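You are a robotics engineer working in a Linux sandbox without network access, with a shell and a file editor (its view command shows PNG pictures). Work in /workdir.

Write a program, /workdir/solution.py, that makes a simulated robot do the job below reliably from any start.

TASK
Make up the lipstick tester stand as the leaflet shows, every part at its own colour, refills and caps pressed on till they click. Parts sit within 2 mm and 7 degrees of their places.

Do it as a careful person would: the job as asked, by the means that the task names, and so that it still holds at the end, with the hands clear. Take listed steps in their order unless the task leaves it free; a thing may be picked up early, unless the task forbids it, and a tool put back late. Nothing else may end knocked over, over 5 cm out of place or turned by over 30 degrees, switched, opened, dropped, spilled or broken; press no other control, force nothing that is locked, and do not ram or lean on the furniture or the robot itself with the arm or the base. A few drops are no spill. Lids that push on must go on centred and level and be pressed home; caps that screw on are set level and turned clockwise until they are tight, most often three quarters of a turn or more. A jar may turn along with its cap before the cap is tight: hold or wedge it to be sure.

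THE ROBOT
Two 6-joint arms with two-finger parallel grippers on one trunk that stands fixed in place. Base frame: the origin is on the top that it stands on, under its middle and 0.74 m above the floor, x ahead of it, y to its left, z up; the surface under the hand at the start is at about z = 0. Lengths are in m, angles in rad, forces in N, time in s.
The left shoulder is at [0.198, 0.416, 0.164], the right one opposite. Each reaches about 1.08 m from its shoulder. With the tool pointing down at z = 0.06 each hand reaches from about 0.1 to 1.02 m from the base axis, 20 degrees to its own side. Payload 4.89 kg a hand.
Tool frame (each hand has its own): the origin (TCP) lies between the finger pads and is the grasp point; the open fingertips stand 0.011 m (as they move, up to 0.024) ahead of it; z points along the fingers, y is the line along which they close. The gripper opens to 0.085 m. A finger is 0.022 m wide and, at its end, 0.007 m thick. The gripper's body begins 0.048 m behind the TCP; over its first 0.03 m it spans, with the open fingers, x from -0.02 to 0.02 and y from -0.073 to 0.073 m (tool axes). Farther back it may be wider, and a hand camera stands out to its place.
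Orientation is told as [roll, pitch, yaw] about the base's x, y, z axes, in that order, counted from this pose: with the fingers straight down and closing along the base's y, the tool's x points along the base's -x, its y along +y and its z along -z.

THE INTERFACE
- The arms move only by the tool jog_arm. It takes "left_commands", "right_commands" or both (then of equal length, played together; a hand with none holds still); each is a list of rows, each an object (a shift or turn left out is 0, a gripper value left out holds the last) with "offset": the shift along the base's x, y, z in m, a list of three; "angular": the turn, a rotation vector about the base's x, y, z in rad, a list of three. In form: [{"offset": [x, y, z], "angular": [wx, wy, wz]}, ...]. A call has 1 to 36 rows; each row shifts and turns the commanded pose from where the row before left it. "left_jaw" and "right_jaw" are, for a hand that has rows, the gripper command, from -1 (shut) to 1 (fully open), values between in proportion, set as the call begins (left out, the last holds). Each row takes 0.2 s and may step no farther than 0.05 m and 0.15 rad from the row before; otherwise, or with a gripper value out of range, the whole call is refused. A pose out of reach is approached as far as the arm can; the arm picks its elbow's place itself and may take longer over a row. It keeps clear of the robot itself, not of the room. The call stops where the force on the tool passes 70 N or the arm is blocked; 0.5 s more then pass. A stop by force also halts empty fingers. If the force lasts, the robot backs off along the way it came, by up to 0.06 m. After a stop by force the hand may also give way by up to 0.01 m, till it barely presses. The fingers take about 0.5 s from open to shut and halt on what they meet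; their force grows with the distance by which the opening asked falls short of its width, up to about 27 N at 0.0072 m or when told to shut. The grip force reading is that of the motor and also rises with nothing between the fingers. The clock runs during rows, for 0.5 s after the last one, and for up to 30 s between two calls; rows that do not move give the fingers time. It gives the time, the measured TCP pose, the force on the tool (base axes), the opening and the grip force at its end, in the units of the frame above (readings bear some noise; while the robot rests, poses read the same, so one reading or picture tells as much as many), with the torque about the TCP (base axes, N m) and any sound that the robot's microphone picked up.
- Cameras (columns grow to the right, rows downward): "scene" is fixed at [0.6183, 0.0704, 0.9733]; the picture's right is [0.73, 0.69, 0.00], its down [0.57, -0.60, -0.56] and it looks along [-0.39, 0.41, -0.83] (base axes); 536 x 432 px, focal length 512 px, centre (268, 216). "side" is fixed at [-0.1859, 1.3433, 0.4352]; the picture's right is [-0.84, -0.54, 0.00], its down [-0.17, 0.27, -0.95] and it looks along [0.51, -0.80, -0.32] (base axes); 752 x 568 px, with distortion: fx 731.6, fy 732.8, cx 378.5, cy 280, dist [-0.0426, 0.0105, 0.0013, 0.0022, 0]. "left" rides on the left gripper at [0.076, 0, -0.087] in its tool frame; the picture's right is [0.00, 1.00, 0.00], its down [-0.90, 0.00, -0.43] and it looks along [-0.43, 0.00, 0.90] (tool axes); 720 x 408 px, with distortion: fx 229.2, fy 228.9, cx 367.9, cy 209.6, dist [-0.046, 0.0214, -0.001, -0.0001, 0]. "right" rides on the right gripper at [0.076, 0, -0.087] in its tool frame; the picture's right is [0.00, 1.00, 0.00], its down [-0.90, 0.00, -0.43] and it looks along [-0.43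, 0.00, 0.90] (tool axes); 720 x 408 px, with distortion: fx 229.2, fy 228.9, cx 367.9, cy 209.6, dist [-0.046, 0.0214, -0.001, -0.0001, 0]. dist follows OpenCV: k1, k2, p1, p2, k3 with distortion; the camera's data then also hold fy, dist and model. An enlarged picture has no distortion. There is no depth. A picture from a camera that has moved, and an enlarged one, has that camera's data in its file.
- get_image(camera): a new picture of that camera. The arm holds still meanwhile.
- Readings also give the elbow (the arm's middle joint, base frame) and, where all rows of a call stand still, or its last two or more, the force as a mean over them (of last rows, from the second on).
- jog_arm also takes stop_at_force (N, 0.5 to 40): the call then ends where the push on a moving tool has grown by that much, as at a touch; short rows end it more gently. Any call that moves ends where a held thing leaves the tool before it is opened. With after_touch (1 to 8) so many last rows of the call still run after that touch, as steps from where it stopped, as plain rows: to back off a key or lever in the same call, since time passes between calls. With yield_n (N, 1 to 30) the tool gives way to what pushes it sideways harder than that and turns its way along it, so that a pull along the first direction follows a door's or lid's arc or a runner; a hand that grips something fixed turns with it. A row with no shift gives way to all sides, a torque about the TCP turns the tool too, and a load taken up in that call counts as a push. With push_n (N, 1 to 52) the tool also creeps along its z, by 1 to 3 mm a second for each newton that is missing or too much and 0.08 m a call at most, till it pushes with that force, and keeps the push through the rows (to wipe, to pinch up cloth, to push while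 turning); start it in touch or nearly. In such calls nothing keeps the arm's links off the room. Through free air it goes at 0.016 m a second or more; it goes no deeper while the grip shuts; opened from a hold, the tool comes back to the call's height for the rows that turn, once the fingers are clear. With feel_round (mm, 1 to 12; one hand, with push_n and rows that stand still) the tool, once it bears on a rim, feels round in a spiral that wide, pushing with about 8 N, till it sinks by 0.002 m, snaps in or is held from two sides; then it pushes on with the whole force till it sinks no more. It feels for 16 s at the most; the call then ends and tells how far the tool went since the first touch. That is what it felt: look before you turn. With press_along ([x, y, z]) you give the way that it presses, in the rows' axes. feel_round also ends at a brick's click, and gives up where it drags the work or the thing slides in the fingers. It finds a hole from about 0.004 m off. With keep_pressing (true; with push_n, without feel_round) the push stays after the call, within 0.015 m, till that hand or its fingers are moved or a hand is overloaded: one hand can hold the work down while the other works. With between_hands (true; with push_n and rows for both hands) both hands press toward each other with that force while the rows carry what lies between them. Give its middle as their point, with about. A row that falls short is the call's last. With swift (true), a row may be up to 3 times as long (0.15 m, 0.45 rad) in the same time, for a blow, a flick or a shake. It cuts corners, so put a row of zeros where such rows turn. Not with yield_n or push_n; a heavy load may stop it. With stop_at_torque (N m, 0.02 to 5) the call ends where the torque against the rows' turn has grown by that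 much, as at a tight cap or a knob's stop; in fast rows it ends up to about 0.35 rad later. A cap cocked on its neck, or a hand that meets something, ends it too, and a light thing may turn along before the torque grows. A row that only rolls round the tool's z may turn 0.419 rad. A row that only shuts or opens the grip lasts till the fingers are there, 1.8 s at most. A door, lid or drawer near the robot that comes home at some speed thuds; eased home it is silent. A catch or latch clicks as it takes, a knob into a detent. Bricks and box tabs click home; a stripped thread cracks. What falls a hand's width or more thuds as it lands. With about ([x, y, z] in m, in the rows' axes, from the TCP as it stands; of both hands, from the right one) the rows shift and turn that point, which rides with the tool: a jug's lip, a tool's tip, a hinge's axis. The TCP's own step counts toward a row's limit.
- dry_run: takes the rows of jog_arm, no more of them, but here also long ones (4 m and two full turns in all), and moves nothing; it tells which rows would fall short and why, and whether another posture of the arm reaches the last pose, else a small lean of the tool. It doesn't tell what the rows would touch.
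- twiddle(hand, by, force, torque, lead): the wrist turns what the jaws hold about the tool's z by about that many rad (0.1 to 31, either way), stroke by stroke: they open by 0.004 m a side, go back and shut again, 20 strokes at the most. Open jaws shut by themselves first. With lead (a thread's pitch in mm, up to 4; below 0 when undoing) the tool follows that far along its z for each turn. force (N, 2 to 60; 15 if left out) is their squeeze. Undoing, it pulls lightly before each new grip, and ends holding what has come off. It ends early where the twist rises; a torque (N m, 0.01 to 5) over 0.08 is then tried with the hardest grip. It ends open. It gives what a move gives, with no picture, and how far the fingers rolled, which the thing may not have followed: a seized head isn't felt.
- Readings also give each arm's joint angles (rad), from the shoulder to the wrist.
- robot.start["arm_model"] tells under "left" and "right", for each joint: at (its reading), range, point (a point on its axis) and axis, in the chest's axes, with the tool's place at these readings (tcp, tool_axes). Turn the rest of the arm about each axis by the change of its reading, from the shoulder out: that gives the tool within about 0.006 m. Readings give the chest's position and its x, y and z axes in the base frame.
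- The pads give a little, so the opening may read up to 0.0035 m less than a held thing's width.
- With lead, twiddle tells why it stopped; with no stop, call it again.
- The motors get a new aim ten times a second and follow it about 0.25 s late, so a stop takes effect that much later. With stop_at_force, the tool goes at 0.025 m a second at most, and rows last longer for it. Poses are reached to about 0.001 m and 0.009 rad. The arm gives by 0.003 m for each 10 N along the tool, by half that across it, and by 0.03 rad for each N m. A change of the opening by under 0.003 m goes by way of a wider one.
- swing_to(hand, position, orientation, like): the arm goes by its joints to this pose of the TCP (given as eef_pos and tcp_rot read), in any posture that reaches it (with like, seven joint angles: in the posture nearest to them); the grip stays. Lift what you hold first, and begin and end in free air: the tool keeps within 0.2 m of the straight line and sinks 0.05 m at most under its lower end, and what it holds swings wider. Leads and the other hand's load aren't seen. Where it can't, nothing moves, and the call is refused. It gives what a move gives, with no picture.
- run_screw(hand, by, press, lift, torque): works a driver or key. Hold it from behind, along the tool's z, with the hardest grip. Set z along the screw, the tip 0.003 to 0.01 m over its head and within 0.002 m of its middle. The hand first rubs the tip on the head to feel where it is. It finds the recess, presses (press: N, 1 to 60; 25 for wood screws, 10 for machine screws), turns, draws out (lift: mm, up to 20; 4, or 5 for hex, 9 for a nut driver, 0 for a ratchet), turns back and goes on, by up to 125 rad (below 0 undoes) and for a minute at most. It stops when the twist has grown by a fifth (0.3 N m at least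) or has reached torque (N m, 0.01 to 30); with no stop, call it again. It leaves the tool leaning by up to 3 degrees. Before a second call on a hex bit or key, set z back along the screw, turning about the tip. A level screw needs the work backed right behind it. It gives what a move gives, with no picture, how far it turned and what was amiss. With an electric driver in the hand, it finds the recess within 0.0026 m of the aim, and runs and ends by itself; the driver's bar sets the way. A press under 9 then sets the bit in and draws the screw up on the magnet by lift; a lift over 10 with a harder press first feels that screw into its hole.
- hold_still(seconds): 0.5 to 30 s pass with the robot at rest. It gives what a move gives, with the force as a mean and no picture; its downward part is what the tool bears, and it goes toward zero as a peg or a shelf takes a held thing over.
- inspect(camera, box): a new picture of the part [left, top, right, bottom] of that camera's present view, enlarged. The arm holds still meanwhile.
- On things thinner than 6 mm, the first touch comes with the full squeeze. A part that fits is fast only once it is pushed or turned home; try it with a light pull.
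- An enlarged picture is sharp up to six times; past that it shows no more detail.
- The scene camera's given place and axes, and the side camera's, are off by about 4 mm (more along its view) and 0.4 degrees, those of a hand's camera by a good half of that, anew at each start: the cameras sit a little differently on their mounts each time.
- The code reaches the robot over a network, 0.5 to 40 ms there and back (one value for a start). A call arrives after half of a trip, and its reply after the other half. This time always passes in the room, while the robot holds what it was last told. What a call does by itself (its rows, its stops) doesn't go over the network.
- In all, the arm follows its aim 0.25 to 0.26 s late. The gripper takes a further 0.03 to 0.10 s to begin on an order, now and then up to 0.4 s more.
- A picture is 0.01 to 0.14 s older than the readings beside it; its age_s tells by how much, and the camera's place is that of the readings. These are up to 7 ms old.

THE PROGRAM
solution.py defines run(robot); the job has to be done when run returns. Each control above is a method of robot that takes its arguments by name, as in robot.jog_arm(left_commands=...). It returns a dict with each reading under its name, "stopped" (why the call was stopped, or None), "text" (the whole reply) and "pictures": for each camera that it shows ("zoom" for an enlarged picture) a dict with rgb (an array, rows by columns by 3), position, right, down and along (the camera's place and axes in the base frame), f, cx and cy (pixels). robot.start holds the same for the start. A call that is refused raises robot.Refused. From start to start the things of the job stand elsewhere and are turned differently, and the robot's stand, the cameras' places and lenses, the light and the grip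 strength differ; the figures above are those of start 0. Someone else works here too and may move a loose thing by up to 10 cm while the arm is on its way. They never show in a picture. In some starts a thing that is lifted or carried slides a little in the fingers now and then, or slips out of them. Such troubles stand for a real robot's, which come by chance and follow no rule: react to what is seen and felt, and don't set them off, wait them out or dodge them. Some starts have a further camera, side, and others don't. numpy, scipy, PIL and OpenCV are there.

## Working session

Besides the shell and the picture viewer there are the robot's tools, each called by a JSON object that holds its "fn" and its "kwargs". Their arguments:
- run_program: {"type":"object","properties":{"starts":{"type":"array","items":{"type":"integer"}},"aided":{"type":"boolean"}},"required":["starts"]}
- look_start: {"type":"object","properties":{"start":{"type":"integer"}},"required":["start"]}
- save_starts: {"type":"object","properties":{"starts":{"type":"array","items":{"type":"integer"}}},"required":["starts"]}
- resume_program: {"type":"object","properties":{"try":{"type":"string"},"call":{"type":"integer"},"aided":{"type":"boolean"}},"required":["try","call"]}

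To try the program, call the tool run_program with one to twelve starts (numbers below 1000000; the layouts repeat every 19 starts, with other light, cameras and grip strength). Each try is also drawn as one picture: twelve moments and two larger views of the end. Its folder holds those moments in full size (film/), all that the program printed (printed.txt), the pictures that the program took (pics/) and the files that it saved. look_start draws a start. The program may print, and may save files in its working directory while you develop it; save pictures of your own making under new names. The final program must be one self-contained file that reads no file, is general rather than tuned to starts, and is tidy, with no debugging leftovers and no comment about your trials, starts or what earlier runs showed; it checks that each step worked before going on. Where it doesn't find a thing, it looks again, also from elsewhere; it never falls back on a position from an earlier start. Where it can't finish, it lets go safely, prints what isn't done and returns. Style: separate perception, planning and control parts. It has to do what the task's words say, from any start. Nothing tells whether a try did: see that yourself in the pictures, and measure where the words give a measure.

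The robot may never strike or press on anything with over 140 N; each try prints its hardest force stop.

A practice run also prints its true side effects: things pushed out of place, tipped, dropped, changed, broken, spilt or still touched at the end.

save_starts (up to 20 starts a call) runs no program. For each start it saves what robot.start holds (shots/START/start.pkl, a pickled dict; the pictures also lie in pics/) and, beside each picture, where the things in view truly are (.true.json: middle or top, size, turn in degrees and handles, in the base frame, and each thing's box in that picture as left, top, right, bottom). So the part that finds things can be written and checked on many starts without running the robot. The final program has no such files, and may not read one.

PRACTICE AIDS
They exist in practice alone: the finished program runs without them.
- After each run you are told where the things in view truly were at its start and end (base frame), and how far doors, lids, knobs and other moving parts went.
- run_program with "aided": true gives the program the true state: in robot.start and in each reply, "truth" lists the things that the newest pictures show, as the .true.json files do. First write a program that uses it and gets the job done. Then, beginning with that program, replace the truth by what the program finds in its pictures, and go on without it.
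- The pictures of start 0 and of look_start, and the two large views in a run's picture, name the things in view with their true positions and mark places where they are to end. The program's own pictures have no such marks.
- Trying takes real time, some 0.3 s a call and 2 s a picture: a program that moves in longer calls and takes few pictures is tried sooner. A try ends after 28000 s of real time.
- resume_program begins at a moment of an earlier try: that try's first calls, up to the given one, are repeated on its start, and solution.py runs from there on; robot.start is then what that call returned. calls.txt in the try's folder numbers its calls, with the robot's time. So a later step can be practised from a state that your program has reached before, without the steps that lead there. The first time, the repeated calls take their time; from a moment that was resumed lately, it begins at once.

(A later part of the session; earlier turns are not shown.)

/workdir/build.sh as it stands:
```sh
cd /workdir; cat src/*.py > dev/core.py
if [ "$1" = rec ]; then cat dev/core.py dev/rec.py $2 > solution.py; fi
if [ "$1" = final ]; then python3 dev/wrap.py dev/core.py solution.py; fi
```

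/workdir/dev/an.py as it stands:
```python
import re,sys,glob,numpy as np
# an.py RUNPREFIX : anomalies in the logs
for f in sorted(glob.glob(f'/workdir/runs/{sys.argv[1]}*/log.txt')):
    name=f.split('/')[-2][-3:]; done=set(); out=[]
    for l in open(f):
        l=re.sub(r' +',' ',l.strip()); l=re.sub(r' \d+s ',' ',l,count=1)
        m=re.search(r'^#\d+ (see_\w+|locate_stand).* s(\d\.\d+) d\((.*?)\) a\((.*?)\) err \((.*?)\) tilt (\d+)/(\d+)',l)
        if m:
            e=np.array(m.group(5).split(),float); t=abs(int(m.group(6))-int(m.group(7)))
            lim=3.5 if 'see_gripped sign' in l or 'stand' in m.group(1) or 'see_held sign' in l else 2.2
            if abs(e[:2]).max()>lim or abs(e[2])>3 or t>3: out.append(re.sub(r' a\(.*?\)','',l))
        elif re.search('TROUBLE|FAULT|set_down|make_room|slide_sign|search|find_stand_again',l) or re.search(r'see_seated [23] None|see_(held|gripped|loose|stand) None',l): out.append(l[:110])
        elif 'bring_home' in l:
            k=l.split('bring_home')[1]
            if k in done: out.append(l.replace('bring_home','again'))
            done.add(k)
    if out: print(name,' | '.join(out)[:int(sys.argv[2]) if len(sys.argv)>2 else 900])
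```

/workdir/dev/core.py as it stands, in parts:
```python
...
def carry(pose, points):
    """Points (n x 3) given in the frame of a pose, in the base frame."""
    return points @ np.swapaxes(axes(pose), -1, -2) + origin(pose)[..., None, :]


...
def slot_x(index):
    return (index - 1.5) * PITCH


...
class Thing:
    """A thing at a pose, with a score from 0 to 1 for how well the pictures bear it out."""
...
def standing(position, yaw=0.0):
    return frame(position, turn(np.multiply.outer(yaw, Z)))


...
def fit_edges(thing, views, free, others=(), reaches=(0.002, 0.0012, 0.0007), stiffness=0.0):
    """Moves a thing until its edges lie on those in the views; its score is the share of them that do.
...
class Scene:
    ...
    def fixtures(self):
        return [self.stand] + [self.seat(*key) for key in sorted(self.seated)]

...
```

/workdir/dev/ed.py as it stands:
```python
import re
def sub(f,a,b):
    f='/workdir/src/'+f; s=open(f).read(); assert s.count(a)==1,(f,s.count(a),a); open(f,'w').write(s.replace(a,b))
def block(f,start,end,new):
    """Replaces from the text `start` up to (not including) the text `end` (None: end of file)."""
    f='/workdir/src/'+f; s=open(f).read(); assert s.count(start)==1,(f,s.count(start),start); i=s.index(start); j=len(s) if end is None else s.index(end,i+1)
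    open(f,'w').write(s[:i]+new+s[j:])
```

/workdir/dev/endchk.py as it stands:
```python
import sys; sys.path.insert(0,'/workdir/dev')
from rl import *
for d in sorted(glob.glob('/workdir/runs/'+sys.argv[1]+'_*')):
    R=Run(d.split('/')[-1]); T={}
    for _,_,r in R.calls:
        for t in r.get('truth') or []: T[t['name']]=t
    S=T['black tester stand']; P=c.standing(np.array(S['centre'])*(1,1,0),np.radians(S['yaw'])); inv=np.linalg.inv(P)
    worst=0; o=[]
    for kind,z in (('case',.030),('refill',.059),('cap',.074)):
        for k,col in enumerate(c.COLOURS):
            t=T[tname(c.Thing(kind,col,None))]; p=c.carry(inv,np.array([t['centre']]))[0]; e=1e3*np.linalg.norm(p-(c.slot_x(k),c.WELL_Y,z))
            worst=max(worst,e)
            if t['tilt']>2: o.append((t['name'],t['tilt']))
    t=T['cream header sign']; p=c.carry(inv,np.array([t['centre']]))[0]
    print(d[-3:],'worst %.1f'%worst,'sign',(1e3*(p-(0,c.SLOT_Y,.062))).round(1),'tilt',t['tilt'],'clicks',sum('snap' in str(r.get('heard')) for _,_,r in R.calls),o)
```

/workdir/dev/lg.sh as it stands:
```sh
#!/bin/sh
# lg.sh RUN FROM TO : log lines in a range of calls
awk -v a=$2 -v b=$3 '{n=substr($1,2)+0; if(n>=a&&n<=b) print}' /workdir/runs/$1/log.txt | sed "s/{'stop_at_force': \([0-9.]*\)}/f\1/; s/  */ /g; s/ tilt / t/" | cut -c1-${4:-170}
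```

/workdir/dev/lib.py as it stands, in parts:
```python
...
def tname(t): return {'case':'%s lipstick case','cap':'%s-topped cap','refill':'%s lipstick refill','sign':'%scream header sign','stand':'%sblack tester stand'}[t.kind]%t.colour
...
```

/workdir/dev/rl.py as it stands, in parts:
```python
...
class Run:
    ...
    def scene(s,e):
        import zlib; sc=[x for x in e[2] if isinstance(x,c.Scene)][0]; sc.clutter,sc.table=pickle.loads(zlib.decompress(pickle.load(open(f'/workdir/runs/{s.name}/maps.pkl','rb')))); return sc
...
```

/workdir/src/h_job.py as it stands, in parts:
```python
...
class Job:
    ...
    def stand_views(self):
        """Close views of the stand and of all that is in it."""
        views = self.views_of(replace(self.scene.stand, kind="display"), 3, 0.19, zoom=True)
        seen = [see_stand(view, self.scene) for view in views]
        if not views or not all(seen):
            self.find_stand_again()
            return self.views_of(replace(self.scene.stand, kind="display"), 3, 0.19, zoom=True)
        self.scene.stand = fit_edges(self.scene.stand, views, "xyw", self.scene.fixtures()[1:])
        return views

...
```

```bash
cd /workdir && OMP_NUM_THREADS=1 python3 dev/endchk.py 038; OMP_NUM_THREADS=1 python3 dev/an.py 038 600 | cut -c1-620
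```

```text
202 worst 1.0 sign [-0.  -0.3  0. ] tilt 0 clicks 8 []
204 worst 0.8 sign [ 0.8 -0.3  0. ] tilt 0 clicks 8 []
205 worst 1.2 sign [-1.2 -0.2  0. ] tilt 0 clicks 8 []
206 worst 1.3 sign [-1.1 -0.3  0. ] tilt 0 clicks 8 []
207 worst 0.9 sign [ 1.5 -0.   0. ] tilt 0 clicks 8 []
208 worst 1.8 sign [ 0.3 -0.8  0. ] tilt 0 clicks 8 []
209 worst 0.9 sign [-1.3 -0.1  0. ] tilt 0 clicks 8 []
210 worst 1.8 sign [0.6 0.7 0. ] tilt 0 clicks 8 []
211 worst 1.3 sign [-0.4 -0.5  0. ] tilt 0 clicks 8 []
212 worst 0.9 sign [ 0.1 -0.1  0. ] tilt 0 clicks 8 []
213 worst 1.0 sign [ 0.3 -0.2  0. ] tilt 0 clicks 8 []
214 worst 1.4 sign [-0.4  0.2  0. ] tilt 0 clicks 8 []
202 #132 see_loose purple refill s0.70 d(-2.8 -1.6 6.0) err (-1.2 -1.5 4.0) tilt 66/68 | #143 find_stand_again | #326 see_loose sign s0.86 d(-0.7 -8.0 0.0) err (-1.4 3.9 0.0) tilt 0/0
205 #153 TROUBLE the part is not in the fingers | #153 again [('refill', 'orange')] | #153 search [('refill', 'orange')] | #170 set_down | #178 again [('refill', 'orange')]
206 #337 again [('sign', '')]
208 #67 see_seated 1 red case s0.72 d(-0.7 -0.1 10.1) err (-0.1 -0.8 10.1) tilt 0/0 | #174 find_stand_again | #266 TROUBLE the part is not in the fingers | #266 again [('cap', 'pink')] | #266 search [('cap', 'pink')] | #274 locate_stand stand s0.38 d(-1.0 16.9 0.0) err (-1.9 16.1 0.0) tilt 0/0 | #285 find_stand_again
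209 #52 TROUBLE the fingers did not close on the part | #54 again [('case', 'purple')] | #54 search [('case', 'purple')] | #87 TROUBLE the part is not in the fingers | #87 again [('case', 'purple')] | #87 search [('case', 'purple')] | #244 find_stand_again | #316 TROUBLE the part is not in the fingers | #316 again [('cap', 'pink')] | #316 search [('cap', 'pink')] | #378 TROUBLE the part is not in the fingers | #378 again [('cap', 'red')] | #378 search [('cap', 'red')] | #403 TROUBLE the part is not in the fingers | #403 again [('cap', 'red')] | #403 search [('cap', 'red')] | #467 TROUBLE the part 
210 #92 set_down | #99 again [('case', 'orange')] | #321 find_stand_again
211 #284 see_held purple cap s0.57 d(2.1 1.1 -23.0) err (5.4 -1.1 2.7) tilt 7/10 | #286 see_held purple cap s0.56 d(0.0 0.0 0.0) err (5.3 -1.0 3.4) tilt 0/13 | #289 see_held purple cap s0.56 d(0.0 0.0 0.0) err (5.6 -1.1 3.2) tilt 0/13 | #306 see_seated 3 None | #306 TROUBLE the part is not in its seat | #306 again [('cap', 'purple')] | #306 search [('cap', 'purple')] | #320 see_seated 3 None | #343 find_stand_again | #398 see_held sign s0.19 d(-0.3 -0.1 -0.1) err (0.8 0.8 10.3) tilt 0/1 | #401 see_held sign s0.53 d(0.1 0.1 -0.1) err (-0.1 -0.7 10.3) tilt 0/1 | #406 see_held sign s0.53 d(-0.0 -0.1 
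212 #112 TROUBLE the fingers did not close on the part | #114 again [('case', 'red')] | #114 search [('case', 'red')] | #359 again [('sign', '')] | #377 again [('sign', '')]
213 #70 find_stand_again | #190 see_seated 1 orange refill s0.75 d(0.7 -0.4 4.1) err (0.5 -0.8 4.6) tilt 0/0
214 #105 see_seated 3 None | #105 TROUBLE the part is not in its seat | #105 again [('case', 'pink')] | #105 search [('case', 'pink')]
```

```bash
cd /workdir && cat dev/endchk.py; for r in 032 033 034 035; do OMP_NUM_THREADS=1 python3 dev/endchk.py $r | cut -c1-70; done; cat src/b_things.py
```

```text
import sys; sys.path.insert(0,'/workdir/dev')
from rl import *
for d in sorted(glob.glob('/workdir/runs/'+sys.argv[1]+'_*')):
    R=Run(d.split('/')[-1]); T={}
    for _,_,r in R.calls:
        for t in r.get('truth') or []: T[t['name']]=t
    S=T['black tester stand']; P=c.standing(np.array(S['centre'])*(1,1,0),np.radians(S['yaw'])); inv=np.linalg.inv(P)
    worst=0; o=[]
    for kind,z in (('case',.030),('refill',.059),('cap',.074)):
        for k,col in enumerate(c.COLOURS):
            t=T[tname(c.Thing(kind,col,None))]; p=c.carry(inv,np.array([t['centre']]))[0]; e=1e3*np.linalg.norm(p-(c.slot_x(k),c.WELL_Y,z))
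            worst=max(worst,e)
            if t['tilt']>2: o.append((t['name'],t['tilt']))
    t=T['cream header sign']; p=c.carry(inv,np.array([t['centre']]))[0]
    print(d[-3:],'worst %.1f'%worst,'sign',(1e3*(p-(0,c.SLOT_Y,.062))).round(1),'tilt',t['tilt'],'clicks',sum('snap' in str(r.get('heard')) for _,_,r in R.calls),o)
160 worst 1.4 sign [0.6 0.2 0. ] tilt 0 clicks 8 []
161 worst 1.0 sign [0.3 0.  0. ] tilt 0 clicks 8 []
162 worst 1.4 sign [0.9 0.3 0. ] tilt 0 clicks 8 []
163 worst 1.2 sign [-0.6 -0.9  0. ] tilt 0 clicks 8 []
164 worst 0.7 sign [-0.4  0.7  0. ] tilt 0 clicks 8 []
165 worst 1.9 sign [0.4 0.  0. ] tilt 0 clicks 8 []
166 worst 1.2 sign [-0.3  0.5  0. ] tilt 0 clicks 8 []
167 worst 0.7 sign [-1.2 -0.2  0. ] tilt 0 clicks 8 []
168 worst 1.3 sign [-0.1 -0.1  0. ] tilt 0 clicks 8 []
169 worst 1.0 sign [ 1.5 -0.   0. ] tilt 0 clicks 8 []
170 worst 1.6 sign [ 0.7 -0.9  0. ] tilt 0 clicks 8 []
171 worst 414.9 sign [211.7 166.7  -7. ] tilt 0 clicks 3 [('orange lip
172 worst 1.1 sign [-1.   0.2  0. ] tilt 0 clicks 8 []
173 worst 0.9 sign [0.4 0.1 0. ] tilt 0 clicks 8 []
174 worst 0.9 sign [1.3 0.7 0. ] tilt 0 clicks 8 []
175 worst 1.0 sign [-0.6  0.2  0. ] tilt 0 clicks 8 []
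176 worst 1.0 sign [ 0.7 -0.7  0. ] tilt 0 clicks 8 []
177 worst 1.8 sign [-0.6  1.   0. ] tilt 0 clicks 8 []
178 worst 0.6 sign [ 0.6 -0.   0. ] tilt 0 clicks 8 []
179 worst 1.3 sign [0.6 0.2 0. ] tilt 0 clicks 8 []
180 worst 1.4 sign [-0.7  0.   0. ] tilt 0 clicks 8 []
181 worst 0.7 sign [0.1 0.9 0. ] tilt 0 clicks 8 []
171 worst 1.5 sign [-0.4  0.1  0. ] tilt 0 clicks 8 []
182 worst 173.7 sign [-398.6 -118.7   -7. ] tilt 0 clicks 5 []
183 worst 0.7 sign [-0.  -0.3  0. ] tilt 0 clicks 8 []
184 worst 1.0 sign [1. 0. 0.] tilt 0 clicks 8 []
185 worst 1.0 sign [-1.3  0.3  0. ] tilt 0 clicks 8 []
186 worst 0.7 sign [-0.6  0.6  0. ] tilt 0 clicks 8 []
187 worst 1.2 sign [ 1.1 -0.8  0. ] tilt 0 clicks 8 []
188 worst 0.9 sign [0.5 0.1 0. ] tilt 0 clicks 8 []
189 worst 1.0 sign [-0.3 -0.8  0. ] tilt 0 clicks 8 []
190 worst 1.5 sign [-0.4  0.1  0. ] tilt 0 clicks 8 []
191 worst 2.4 sign [0.6 0.7 0. ] tilt 0 clicks 8 []
192 worst 1.2 sign [-0.4 -0.5  0. ] tilt 0 clicks 8 []
182 worst 1.2 sign [-0.3  0.1  0. ] tilt 0 clicks 8 []
193 worst 1.3 sign [-0.9  0.1  0. ] tilt 0 clicks 8 []
194 worst 1.0 sign [-0.6  0.2  0. ] tilt 0 clicks 8 []
195 worst 1.2 sign [-1.4  0.1  0. ] tilt 0 clicks 8 []
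196 worst 1.3 sign [-0.5  0.1  0. ] tilt 0 clicks 8 []
197 worst 0.8 sign [-0.4  0.   0. ] tilt 0 clicks 8 []
198 worst 1.3 sign [-0.3 -0.2  0. ] tilt 0 clicks 8 []
199 worst 1.5 sign [ 0.2 -1.   0. ] tilt 0 clicks 8 []
200 worst 0.6 sign [-0.4  0.1  0. ] tilt 0 clicks 8 []
201 worst 1.3 sign [-0.9  0.   0. ] tilt 0 clicks 8 []
202 worst 398.1 sign [205.4 150.6  -7. ] tilt 0 clicks 2 []
203 worst 1.6 sign [0.4 1.  0. ] tilt 0 clicks 8 []


COLOURS = ("red", "orange", "pink", "purple")
SIGN = ("sign", "")
STEPS = [[(kind, colour) for colour in COLOURS] for kind in ("case", "refill", "cap")] + [[SIGN]]

# In the stand's frame: the wells' spacing, and the rows of the swatches, the wells and the sign's slot.
PITCH, SWATCH_Y, WELL_Y, SLOT_Y = 0.046, -0.038, -0.012, 0.036
STAND_TOP, WELL_FLOOR = 0.026, 0.012

# "display" is the stand with all that is in it, and "spot" a place to be looked at.
HEIGHT = {"stand": STAND_TOP, "case": 0.036, "refill": 0.063, "cap": 0.048, "sign": 0.100,
          "holder": 0.018, "rack": 0.028, "display": 0.1, "spot": 0.04}
WIDTH = {"case": 0.022, "refill": 0.016, "cap": 0.021, "sign": 0.004}

# The height of a part's foot when it is home, and as it enters its seat.
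SEAT = {"case": WELL_FLOOR, "refill": 0.028, "cap": 0.050, "sign": WELL_FLOOR}
MOUTH = {"case": STAND_TOP, "refill": 0.048, "cap": 0.092, "sign": STAND_TOP}

# How loose parts rest: the sign in its holder, a refill in its rack, and the tilt of a refill that lies on its collar.
SIGN_FOOT, RACK_FLOOR = 0.005, 0.008
FLAT_REFILL = np.radians(97)


def slot_x(index):
    return (index - 1.5) * PITCH


# The things as convex solids, from the foot up. A thing's frame lies in the middle of its foot.
SHAPES = {
    "case": [Prism(square(0.011, 0.011), 0, 0.036, "colour", "colour")],
    "refill": [Prism(circle(0.0075), 0, 0.020, "gold", "gold"), Prism(circle(0.0105), 0.020, 0.022, "gold", "gold"),
               Prism(circle(0.008), 0.022, 0.041, "gold", "gold"), Prism(circle(0.0061), 0.041, 0.059, "colour")],
    "cap": [Prism(circle(0.0105), 0, 0.044, "clear"), Prism(circle(0.0097), 0.044, 0.048, "colour")],
    "sign": [Prism(square(0.070, 0.002), 0, 0.100, "pale", "pale")],
    "holder": [Prism(square(0.078, 0.022), 0, 0.018, "brown", "brown")],
    "rack": [Prism(square(0.048, 0.048), 0, 0.028, "pale", "pale")],
    "stand": [Prism(square(0.100, 0.050), 0, STAND_TOP, "clear", "clear")],
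    "display": [Prism(square(0.100, 0.050), 0, 0.1)],
    "spot": [Prism(circle(0.06, 8), 0, 0.04)],
}

# The sign's outline: a square foot and two round upper corners.
SIGN_RING = np.concatenate([[(-0.07, 0, 0), (0.07, 0, 0)],
                            circle(0.01, 24)[:7] + (0.06, 0.09, 0), circle(0.01, 24)[6:13] + (-0.06, 0.09, 0)])

# The solids and painted faces whose edges show sharply in a close picture.
OUTLINES = {
    "case": [Prism(square(0.011, 0.011), 0.0004, 0.0348, "colour", "colour")],
    "refill": [Prism(circle(0.0076), 0.0015, 0.020, "gold", "gold"), *SHAPES["refill"][1:3], Prism(circle(0.0061), 0.0425, 0.059, "colour")],
    "cap": [Prism(circle(0.0106), -0.0003, 0.0406, "clear"), Prism(circle(0.0107), 0.0406, 0.0455, "colour"),
            Prism(circle(0.0091), 0.048, 0.048, None, "colour")],
    "upturned cap": [Prism(circle(0.0106), -0.0003, 0.0406, "plain", "plain")],
    "sign": [Plate(SIGN_RING, -0.002, 0.002, "plain", "plain")],
    "rack": SHAPES["rack"],
    "stand": [Prism(square(0.012, 0.007, slot_x(k), SWATCH_Y), STAND_TOP, STAND_TOP, None, "any") for k in range(4)]
             + [Prism(square(0.100, 0.050), STAND_TOP, STAND_TOP, None, "clear")],
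}


@dataclass(eq=False)
class Thing:
    """A thing at a pose, with a score from 0 to 1 for how well the pictures bear it out."""
    kind: str
    colour: str
    pose: np.ndarray
    score: float = 0.0

    @property
    def key(self):
        return self.kind, self.colour

    @property
    def middle(self):
        return origin(self.pose) + self.pose[:3, 2] * HEIGHT[self.kind] / 2

    @property
    def tilt(self):
        return np.arccos(np.clip(self.pose[2, 2], -1, 1))

    @property
    def outlines(self):
        return OUTLINES["upturned cap" if self.kind == "cap" and self.tilt > 2.8 else self.kind]

    @property
    def corners(self):
        return carry(self.pose, np.concatenate([solid.points for solid in SHAPES[self.kind]]))

    @property
    def ends(self):
        return origin(self.pose), 2 * self.middle - origin(self.pose)

    def skin(self, spacing):
        return carry(self.pose, np.concatenate([solid.skin(spacing) for solid in SHAPES[self.kind]]))

    def contains(self, point, margin):
        inside = carry(np.linalg.inv(self.pose), point[None])[0]
        return any((solid.normals @ inside - solid.bounds).max() < margin for solid in SHAPES[self.kind])

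    def hides(self, eye, points, margin):
        inside = carry(np.linalg.inv(self.pose), np.r_[eye[None], points])
        return np.any([solid.hides(inside[0], inside[1:], margin) for solid in SHAPES[self.kind]], 0)


def standing(position, yaw=0.0):
    return frame(position, turn(np.multiply.outer(yaw, Z)))


def flat_sign(middle, yaw):
    """Pose of the sign as it lies on the table with its top toward this heading."""
    return standing(middle * (1, 1, 0), yaw) @ frame((-HEIGHT["sign"] / 2, 0, WIDTH["sign"] / 2), np.array([Y, Z, X]).T)


def along(foot, axis):
    """Pose of a thing with its axis this way and its y level."""
    across = unit(np.cross(Z, axis)) if abs(axis[2]) < 0.9999 else Y
    return frame(foot, np.stack([np.cross(across, axis), across, axis], -1))
```

```bash
cd /workdir/dev && cat > w4.py <<'EOF'
from rl import *
E=[]
for d in sorted(glob.glob('/workdir/runs/03[23458]_*')):
    R=Run(d.split('/')[-1]); T={}
    for _,_,r in R.calls:
        for t in r.get('truth') or []: T[t['name']]=t
    S=T['black tester stand']; P=c.standing(np.array(S['centre'])*(1,1,0),np.radians(S['yaw'])); inv=np.linalg.inv(P)
    e=np.array([[1e3*(c.carry(inv,np.array([T[tname(c.Thing(kind,col,None))]['centre']]))[0]-(c.slot_x(k),c.WELL_Y,z)) for k,col in enumerate(c.COLOURS)] for kind,z in (('case',.030),('refill',.059),('cap',.074))])
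    if abs(e).max()<5: E.append(e)
    if d[-3:] in('191','210','208','165'): print(d[-3:],S['centre'],S['yaw'],np.round(e[0,:,:2].ravel(),1),np.round(e[2,:,:2].ravel(),1))
E=np.array(E); print(E.shape); print('mean',E.mean(0)[0].round(2).tolist()); print('std',E.std(0)[0].round(2).tolist()); print(np.percentile(abs(E[:,0,:,:2]),(50,90,99,100),axis=(0,1)))
print('cap-case',np.percentile(abs(E[:,2,:,:2]-E[:,0,:,:2]),(50,90,99,100)))
EOF
OMP_NUM_THREADS=1 python3 w4.py; head -c 900 /workdir/start0/pics/000_scene.true.json 2>/dev/null || ls /workdir/shots/0/pics
```

```text
165 [0.241, 0.665, 0.013] -91.0 [ 0.2 -1.2  0.2  0.6  1.2  1.4  0.2  1.2] [ 0.2 -1.2  0.2  0.6  1.2  1.4  0.2  1.2]
191 [0.169, 0.206, 0.013] 155.0 [ 0.7  2.2 -0.6  1.  -0.   0.6 -0.4 -0.2] [ 0.7  2.2 -0.6  1.  -0.   0.6 -0.4 -0.2]
208 [0.259, 0.583, 0.013] 7.0 [ 0.1  0.3 -0.7 -0.2 -0.4 -0.9 -1.1 -1.4] [ 0.1  0.3 -0.7 -0.2 -0.4 -0.9 -1.1 -1.4]
210 [0.169, 0.206, 0.013] 155.0 [-0.2  1.8 -0.1  0.1 -0.   0.6 -0.9  0.7] [-0.2  1.8 -0.1  0.1 -0.   0.6 -0.9  0.7]
(55, 3, 4, 3)
mean [[-0.03, 0.07, 0.0], [-0.24, 0.02, 0.0], [-0.05, 0.07, 0.0], [-0.16, 0.14, 0.0]]
std [[0.57, 0.69, 0.0], [0.5, 0.56, 0.0], [0.55, 0.71, 0.0], [0.55, 0.68, 0.0]]
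[[0.3976 0.4881]
 [0.9736 1.0917]
 [1.2831 1.4627]
 [1.4085 2.2334]]
cap-case [0. 0. 0. 0.]
000_left.json
000_left.png
000_left.true.json
000_right.json
000_right.png
000_right.true.json
000_scene.json
000_scene.png
000_scene.true.json
000_side.json
000_side.png
000_side.true.json
```

```bash
cd /workdir && sh dev/lg.sh 038_start214 78 125 170 | head -60
```

```text
#80 129s see_loose pink case s0.95 d(-0.1 -0.8 0.0) a(0.0 0.0 -0.6) err (-0.1 -0.0 0.0) t0/0
#82 132s jog f4 (305.4 317.7 52.0) F (-0.6 0.8 -1.0) w40.5 
#83 133s jog f4 (305.1 321.2 42.9) F (-0.6 0.2 -0.1) w40.5 
#85 134s see_gripped pink case s0.87 d(-0.3 0.2 0.2) a(0.0 0.0 0.0) err (-0.0 0.2 0.2) t0/0
#86 136s line_up 
#88 143s see_held pink case s0.76 d(-0.3 0.2 0.0) a(0.5 -0.1 -0.0) err (0.3 -0.7 -0.2) t0/1
#88 143s see_stand stand s0.98 d(0.8 0.8 0.0) a(0.0 0.0 -0.0) err (-0.1 0.3 0.0) t0/0
#90 148s jog f4 (212.5 96.9 76.4) F (-0.3 0.1 -0.6) w22.1 
#91 148s see_held pink case s0.92 d(0.2 0.2 0.0) a(-0.0 0.0 -0.0) err (0.5 -0.1 -0.4) t0/1
#91 148s see_stand stand s0.96 d(-0.1 0.6 0.0) a(0.0 0.0 -0.0) err (-0.2 0.9 0.0) t0/0
#92 150s jog f4 (212.8 98.7 72.1) F (0.4 -0.3 0.6) w22.1 
#92 150s press_home 
#93 151s jog f5 (213.3 98.1 67.9) F (0.2 -0.4 -0.6) w22.1 STOP 7 touch 
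#93 151s feel_round 
#94 170s jog {'push_n': 8, 'feel_round': 5, 'press_along': [0, 0, -1]} (209.3 94.2 54.8) F (11.0 8.0 7.8) w22.1 ['left_mean force', 'right_mean force', 'the left tool wen
#95 171s jog f5 (209.4 94.3 54.9) F (-0.3 0.4 1.0) w22.1 STOP 3 touch 
#95 171s release 
#99 175s see_stand same
#99 175s see_seated 1 None
#99 175s stand_views 
#105 190s see_stand stand s0.97 d(-3.2 -1.4 0.0) a(0.0 0.0 -0.4) err (-0.5 0.5 0.0) t0/0
#105 190s see_stand same
#105 190s see_stand stand s0.77 d(-3.7 -0.7 0.0) a(0.0 0.0 -0.3) err (-0.9 1.2 0.0) t0/0
#105 190s see_seated 3 None
#105 190s TROUBLE the part is not in its seat
#105 190s bring_home [('case', 'pink')]
#105 190s search [('case', 'pink')]
#113 205s locate_stand stand s0.85 d(-4.7 0.4 0.0) a(0.0 0.0 -0.1) err (-0.4 0.4 0.0) t0/0
#113 205s find_parts orange refill 0.72 err (0.3 0.3 0.5) t0/0; purple case 0.66 err (0.8 0.1 0.0) tilt 0/0; pink refill 0.57 err (-0.4 -0.1 1.0) tilt 5/0; purple refill 
#113 205s stand_views 
#119 219s see_stand stand s0.98 d(-0.1 -0.4 0.0) a(0.0 0.0 0.0) err (-0.4 0.0 0.0) t0/0
#119 219s see_stand stand s0.87 d(-0.1 -0.1 0.0) a(0.0 0.0 0.1) err (-0.5 0.3 0.0) t0/0
#119 219s see_stand stand s0.83 d(-0.2 0.3 0.0) a(0.0 0.0 0.1) err (-0.6 0.7 0.0) t0/0
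#119 219s see_seated 3 pink case s0.76 d(-0.5 -0.6 0.6) a(0.0 0.0 0.0) err (0.3 0.4 0.6) t0/0
#122 226s jog f4 (208.5 94.4 63.3) F (-0.4 0.3 0.2) w31.4 
#123 227s jog f4 (210.7 94.3 54.9) F (0.6 0.2 1.0) w31.4 
#125 228s see_gripped pink case s0.62 d(0.3 -0.3 0.1) a(0.0 0.0 0.0) err (0.8 0.6 0.7) t0/0
#125 228s press_home 
```

```bash
cd /workdir && sh dev/lg.sh 038_start211 275 335 170 | head -60
```

```text
#276 482s see_loose purple cap s0.82 d(0.8 -0.8 0.0) a(0.0 0.0 0.0) err (0.6 0.5 0.0) t0/0
#278 486s jog f4 (417.6 685.6 50.4) F (-0.7 -0.6 0.0) w39.3 
#279 487s jog f4 (417.4 685.7 42.4) F (-0.2 -0.1 -0.4) w39.3 
#281 489s see_gripped purple cap s0.95 d(-0.1 0.0 0.2) a(0.0 0.0 0.0) err (0.5 0.6 0.2) t1/1
#282 490s line_up 
#284 494s see_held purple cap s0.57 d(2.1 1.1 -23.0) a(5.4 -4.7 -0.1) err (5.4 -1.1 2.7) t7/10
#284 494s see_stand stand s0.91 d(-0.1 0.2 0.0) a(0.0 0.0 0.0) err (0.4 -0.7 0.0) t0/0
#286 496s see_held purple cap s0.56 d(0.0 0.0 0.0) a(-0.0 0.0 0.0) err (5.3 -1.0 3.4) t0/13
#286 496s see_stand stand s0.89 d(-0.3 0.6 0.0) a(0.0 0.0 -0.0) err (0.0 -0.1 0.0) t0/0
#288 500s jog f4 (255.6 705.8 165.3) F (0.4 -0.4 -0.9) w20.9 
#289 500s see_held purple cap s0.56 d(0.0 0.0 0.0) a(0.0 -0.0 0.0) err (5.6 -1.1 3.2) t0/13
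#289 500s see_stand stand s0.88 d(0.1 -0.3 0.0) a(0.0 0.0 -0.0) err (0.1 -0.4 0.0) t0/0
#290 502s jog f4 (255.1 704.0 160.4) F (-0.3 0.3 0.5) w20.9 
#290 502s press_home 
#291 504s jog f5 (255.6 704.4 158.7) F (0.0 -0.1 1.6) w20.9 STOP 5 touch 
#291 504s feel_round 
#292 510s jog {'push_n': 8, 'feel_round': 5, 'press_along': [0, 0, -1]} (253.0 705.4 121.7) F (-1.9 0.0 0.4) w20.9 STOP 3 it sank and bears again, or is held from two sid
#293 511s jog f5 (252.5 705.4 120.5) F (-0.3 0.2 2.2) w20.9 STOP 5 touch 
#294 513s jog f12 (252.6 705.9 120.4) F (-1.9 0.3 2.1) w20.9 STOP 6 touch 
#295 515s jog f17 (252.4 706.2 120.1) F (-1.5 0.8 3.7) w20.9 STOP 9 touch 
#296 518s jog f24 (252.7 707.4 119.3) F (-0.6 1.3 4.1) w20.9 STOP 13 touch 
#296 518s release 
#300 522s see_stand stand s0.88 d(-0.1 -0.1 0.0) a(0.0 0.0 0.0) err (0.1 0.5 0.0) t0/0
#300 522s see_seated 1 None
#300 522s stand_views 
#306 535s see_stand stand s0.86 d(0.1 -0.1 0.0) a(0.0 0.0 -0.0) err (0.2 0.4 0.0) t0/0
#306 535s see_stand same
#306 535s see_stand stand s0.95 d(0.1 0.0 0.0) a(0.0 0.0 -0.0) err (0.2 0.5 0.0) t0/0
#306 535s see_seated 3 None
#306 535s TROUBLE the part is not in its seat
#306 535s bring_home [('cap', 'purple')]
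#306 535s search [('cap', 'purple')]
#314 555s locate_stand stand s0.93 d(0.2 -0.0 0.0) a(0.0 0.0 0.0) err (0.4 0.5 0.0) t0/0
#314 555s find_parts red cap 0.68 err (0.4 0.3 0.0) t0/0; purple cap 0.43 err (-1.3 2.2 -0.5) tilt 90/90
#314 555s stand_views 
#320 570s see_stand stand s0.96 d(-0.2 0.1 0.0) a(0.0 0.0 -0.0) err (0.3 0.6 0.0) t0/0
#320 570s see_stand same
#320 570s see_stand stand s0.89 d(-0.3 0.1 0.0) a(0.0 0.0 0.0) err (0.2 0.6 0.0) t0/0
#320 570s see_seated 3 None
#320 570s leads (0.254 0.703) (0.139 0.771) (0.063 0.871) (-0.035 0.411) | true [([0.14, 0.771, 0.011], 90)]
#326 589s find_parts red cap 0.34 err (-219.2 -181.9 23.8) t137/0
#332 609s find_parts purple cap 0.71 err (-0.3 0.1 -0.5) t90/90
#332 609s transfer c8.0 lean 75 doubt 0.2 direct True
#335 617s see_loose purple cap s0.75 d(-0.0 0.4 0.0) a(0.0 0.0 0.2) err (-0.3 0.5 -0.5) t90/90
```

```bash
cd /workdir && grep -n "def see_stand" -A22 src/e_map.py && grep -n "def fit_edges" -A40 src/d_fine.py && grep -n "def see_held" -A32 src/e_map.py
```

```text
372:def see_stand(view, scene, held=None):
373-    """The stand as one close view shows it: the known one if the view shows too little of it, None if it has moved."""
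374-    others = scene.fixtures()[1:] + ([held] if held else [])
375-    stand = fit_edges(scene.stand, [view], "xyw", others, (0.003, 0.0015, 0.0008))
376-    marks = [carry(stand.pose, square(0.008, 0.004, slot_x(k), SWATCH_Y) + STAND_TOP * Z) for k in range(4)]
377-    coloured = np.concatenate([view.sample(colour, points)[view.unhidden(points, others, 0.002)] for colour, points in zip(scene.colours, marks)])
378-    if len(coloured) > 2 and coloured.mean() < 0.3:
379-        return None
380-    return stand if len(coloured) > 5 and stand.score > 0.6 else scene.stand
381-
382-
383-def ways_to_sit(seat):
384-    """Poses of a part in its seat: home or higher, and for the sign also leaning or with one end up on the rim."""
385-    poses = [shifted(seat.pose, up * Z) for up in (0, 0.004, 0.008, 0.012)]
386-    for side in (1, -1) if seat.kind == "sign" else ():
387-        poses += [seat.pose @ frame(0 * X, turn(side * lean * X)) for lean in (0.02, 0.04, 0.06)]
388-        poses += [seat.pose @ frame((side * far, 0, 0.0072), turn(-side * 0.103 * Y)) for far in (0.003, 0.0055, 0.008, 0.0105)]
389-    return [replace(seat, pose=pose) for pose in poses]
390-
391-
392-def see_seated(key, views, scene):
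393-    """A part as it stands in its seat, home or not; None if the views do not show it there."""
394-    seat = scene.seat(*key)
83:def fit_edges(thing, views, free, others=(), reaches=(0.002, 0.0012, 0.0007), stiffness=0.0):
84-    """Moves a thing until its edges lie on those in the views; its score is the share of them that do.
85-
86-    A stiffness, one for each freedom, holds it near to where it began.
87-    """
88-    moved = 0.0
89-    for reach in reaches:
90-        found = [Edges(thing, view, reach, others) for view in views]
91-        moves = freedoms(thing, free) if isinstance(free, str) else free
92-
93-        def errors(x):
94-            return np.concatenate([edges.errors(nudged(thing, x @ moves)) for edges in found] + [0.1 * (moved + x)])
95-        weights = np.concatenate([edges.weights for edges in found])
96-        step = solve(errors, np.r_[weights, 100 * np.broadcast_to(stiffness, len(moves))], len(moves), 2.0)
97-        score = (weights * (abs(errors(step)[:len(weights)]) < 2)).sum() / (sum(edges.trust.sum() for edges in found) + 3)
98-        thing, moved = replace(thing, pose=nudged(thing, step @ moves), score=float(score)), moved + step
99-    return thing
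100-
101-
102-def calibrate(camera, stand, views, others=()):
103-    """Finds the camera's true seat on the hand from views of the stand at rest; gives the stand's pose too."""
104-    for reach in (0.005, 0.003, 0.002, 0.001, 0.001):
105-        found = [Edges(stand, view, reach, others) for view in views]
106-        moves, offset, twist = freedoms(stand, "xyw"), camera.offset, camera.twist
107-
108-        def errors(x):
109-            camera.offset, camera.twist = offset + 0.001 * x[3:6], twist + 0.002 * x[6:]
110-            pose = nudged(stand, x[:3] @ moves)
111-            seat = np.r_[(camera.offset - camera.told) / 0.002, camera.twist / 0.004]
112-            return np.concatenate([edges.errors(pose) for edges in found] + [seat])
113-        step = solve(errors, np.concatenate([edges.weights for edges in found] + [np.full(6, 8.0)]), 9, 10.0)
114-        errors(step)
115-        stand = replace(stand, pose=nudged(stand, step[:3] @ moves))
116-    return stand
117-
118-
119-def find_rack(views):
120-    """The white rack for refills, if there is one."""
121-    sight = sum(TABLE_GRID.warp(v, v["open"], HEIGHT["rack"]) for v in views)
122-    white = sum(TABLE_GRID.warp(v, v["pale"] * v["open"], HEIGHT["rack"]) for v in views)
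123-    white = np.float32(white / np.maximum(sight, 2))
334:def see_held(part, view):
335-    """A part in the fingers: it is where it was gripped, unless the view shows clearly that it slid or swung.
336-
337-    The sign is seen edge-on, so no view shows that of it.
338-    """
339-    closing = view.tool[:3, 1]
340-    axis = max(part.pose[:3, 2], -view.tool[:3, 2], key=lambda way: abs(way @ closing) < 0.85)
341-    pivot, lever = np.cross(closing, part.middle - origin(view.tool)), norm(origin(part.pose) - origin(view.tool))
342-    moves = 0.001 * np.array([np.r_[closing, 0 * X], np.r_[axis, 0 * X], np.r_[np.cross(closing, axis), 0 * X], np.r_[pivot, closing] / lever])
343-    firm = fit_in_hand(part, view, moves, (10, FIRM, FIRM, FIRM), (0.001, 0.0007))
344-    if firm.score > max(part.score - 0.08, 0.6) or part.kind == "sign":
345-        return firm
346-
347-    def best(start, move, offsets, stiffness):
348-        starts = (replace(start, pose=nudged(start, far * move)) for far in offsets)
349-        return max((fit_in_hand(start, view, moves, stiffness) for start in starts), key=lambda fit: fit.score)
350-    swings, loose = 3 * np.arange(-int(75 * lever), int(75 * lever) + 1), (10, 0.5, FIRM, 0.5)
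351-    slid = best(part, moves[1], (0, -3, -6, -9, -13), (10, 0, FIRM, FIRM))
352-    swung = max(best(part, moves[3], swings, loose), best(slid, moves[3], swings, loose), key=lambda fit: fit.score)
353-    swung = best(swung, moves[1], (0, -3, 3, -6), loose)
354-    anyhow = best(fit_shape(part, [view], moves), moves[2], (0, -2, 2), (10, 1, 1, 1))
355-    seen = max(zip((firm, slid, swung, anyhow), (0, 0.08, 0.15, 0.22)), key=lambda fit: fit[0].score - fit[1])[0]
356-    return seen if seen.score > 0.3 else None
357-
358-
359-def by_its_end(sign, view):
360-    """The sign, seen edge-on over the black stand, moved lengthwise till it ends where the picture darkens most."""
361-    eye, ring = carry(np.linalg.inv(sign.pose), view.eye[None])[0], SIGN_RING[:, [0, 2, 1]]
362-    outward, slides = np.sign(eye[0]) * X, np.arange(-0.008, 0.008, 0.0002)
363-    end = ring[np.argmax(unit(ring - eye) @ outward)]
364-    lines = carry(sign.pose, end + slides[:, None] * outward + np.array([-0.0007, 0, 0.0007])[:, None, None] * Y)
365-    light = np.log(view.sample("light", lines).mean(0) + 0.02)
366-    fall = -ndimage.gaussian_filter1d(light, 3, order=1) * (abs(slides) < 0.006)
```

```bash
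cd /workdir/dev && cat > p1.py <<'EOF'
from ed import *
sub('h_job.py','''        self.scene.stand = fit_edges(self.scene.stand, views, "xyw", self.scene.fixtures()[1:])
''','''        best = max(seen, key=lambda stand: stand.score * (stand is not self.scene.stand))
        self.scene.stand = fit_edges(best, views, "xyw", self.scene.fixtures()[1:])
''')
EOF
python3 p1.py && cd .. && sh build.sh rec && cp -r src src_v2
```

```text
(no output)
```

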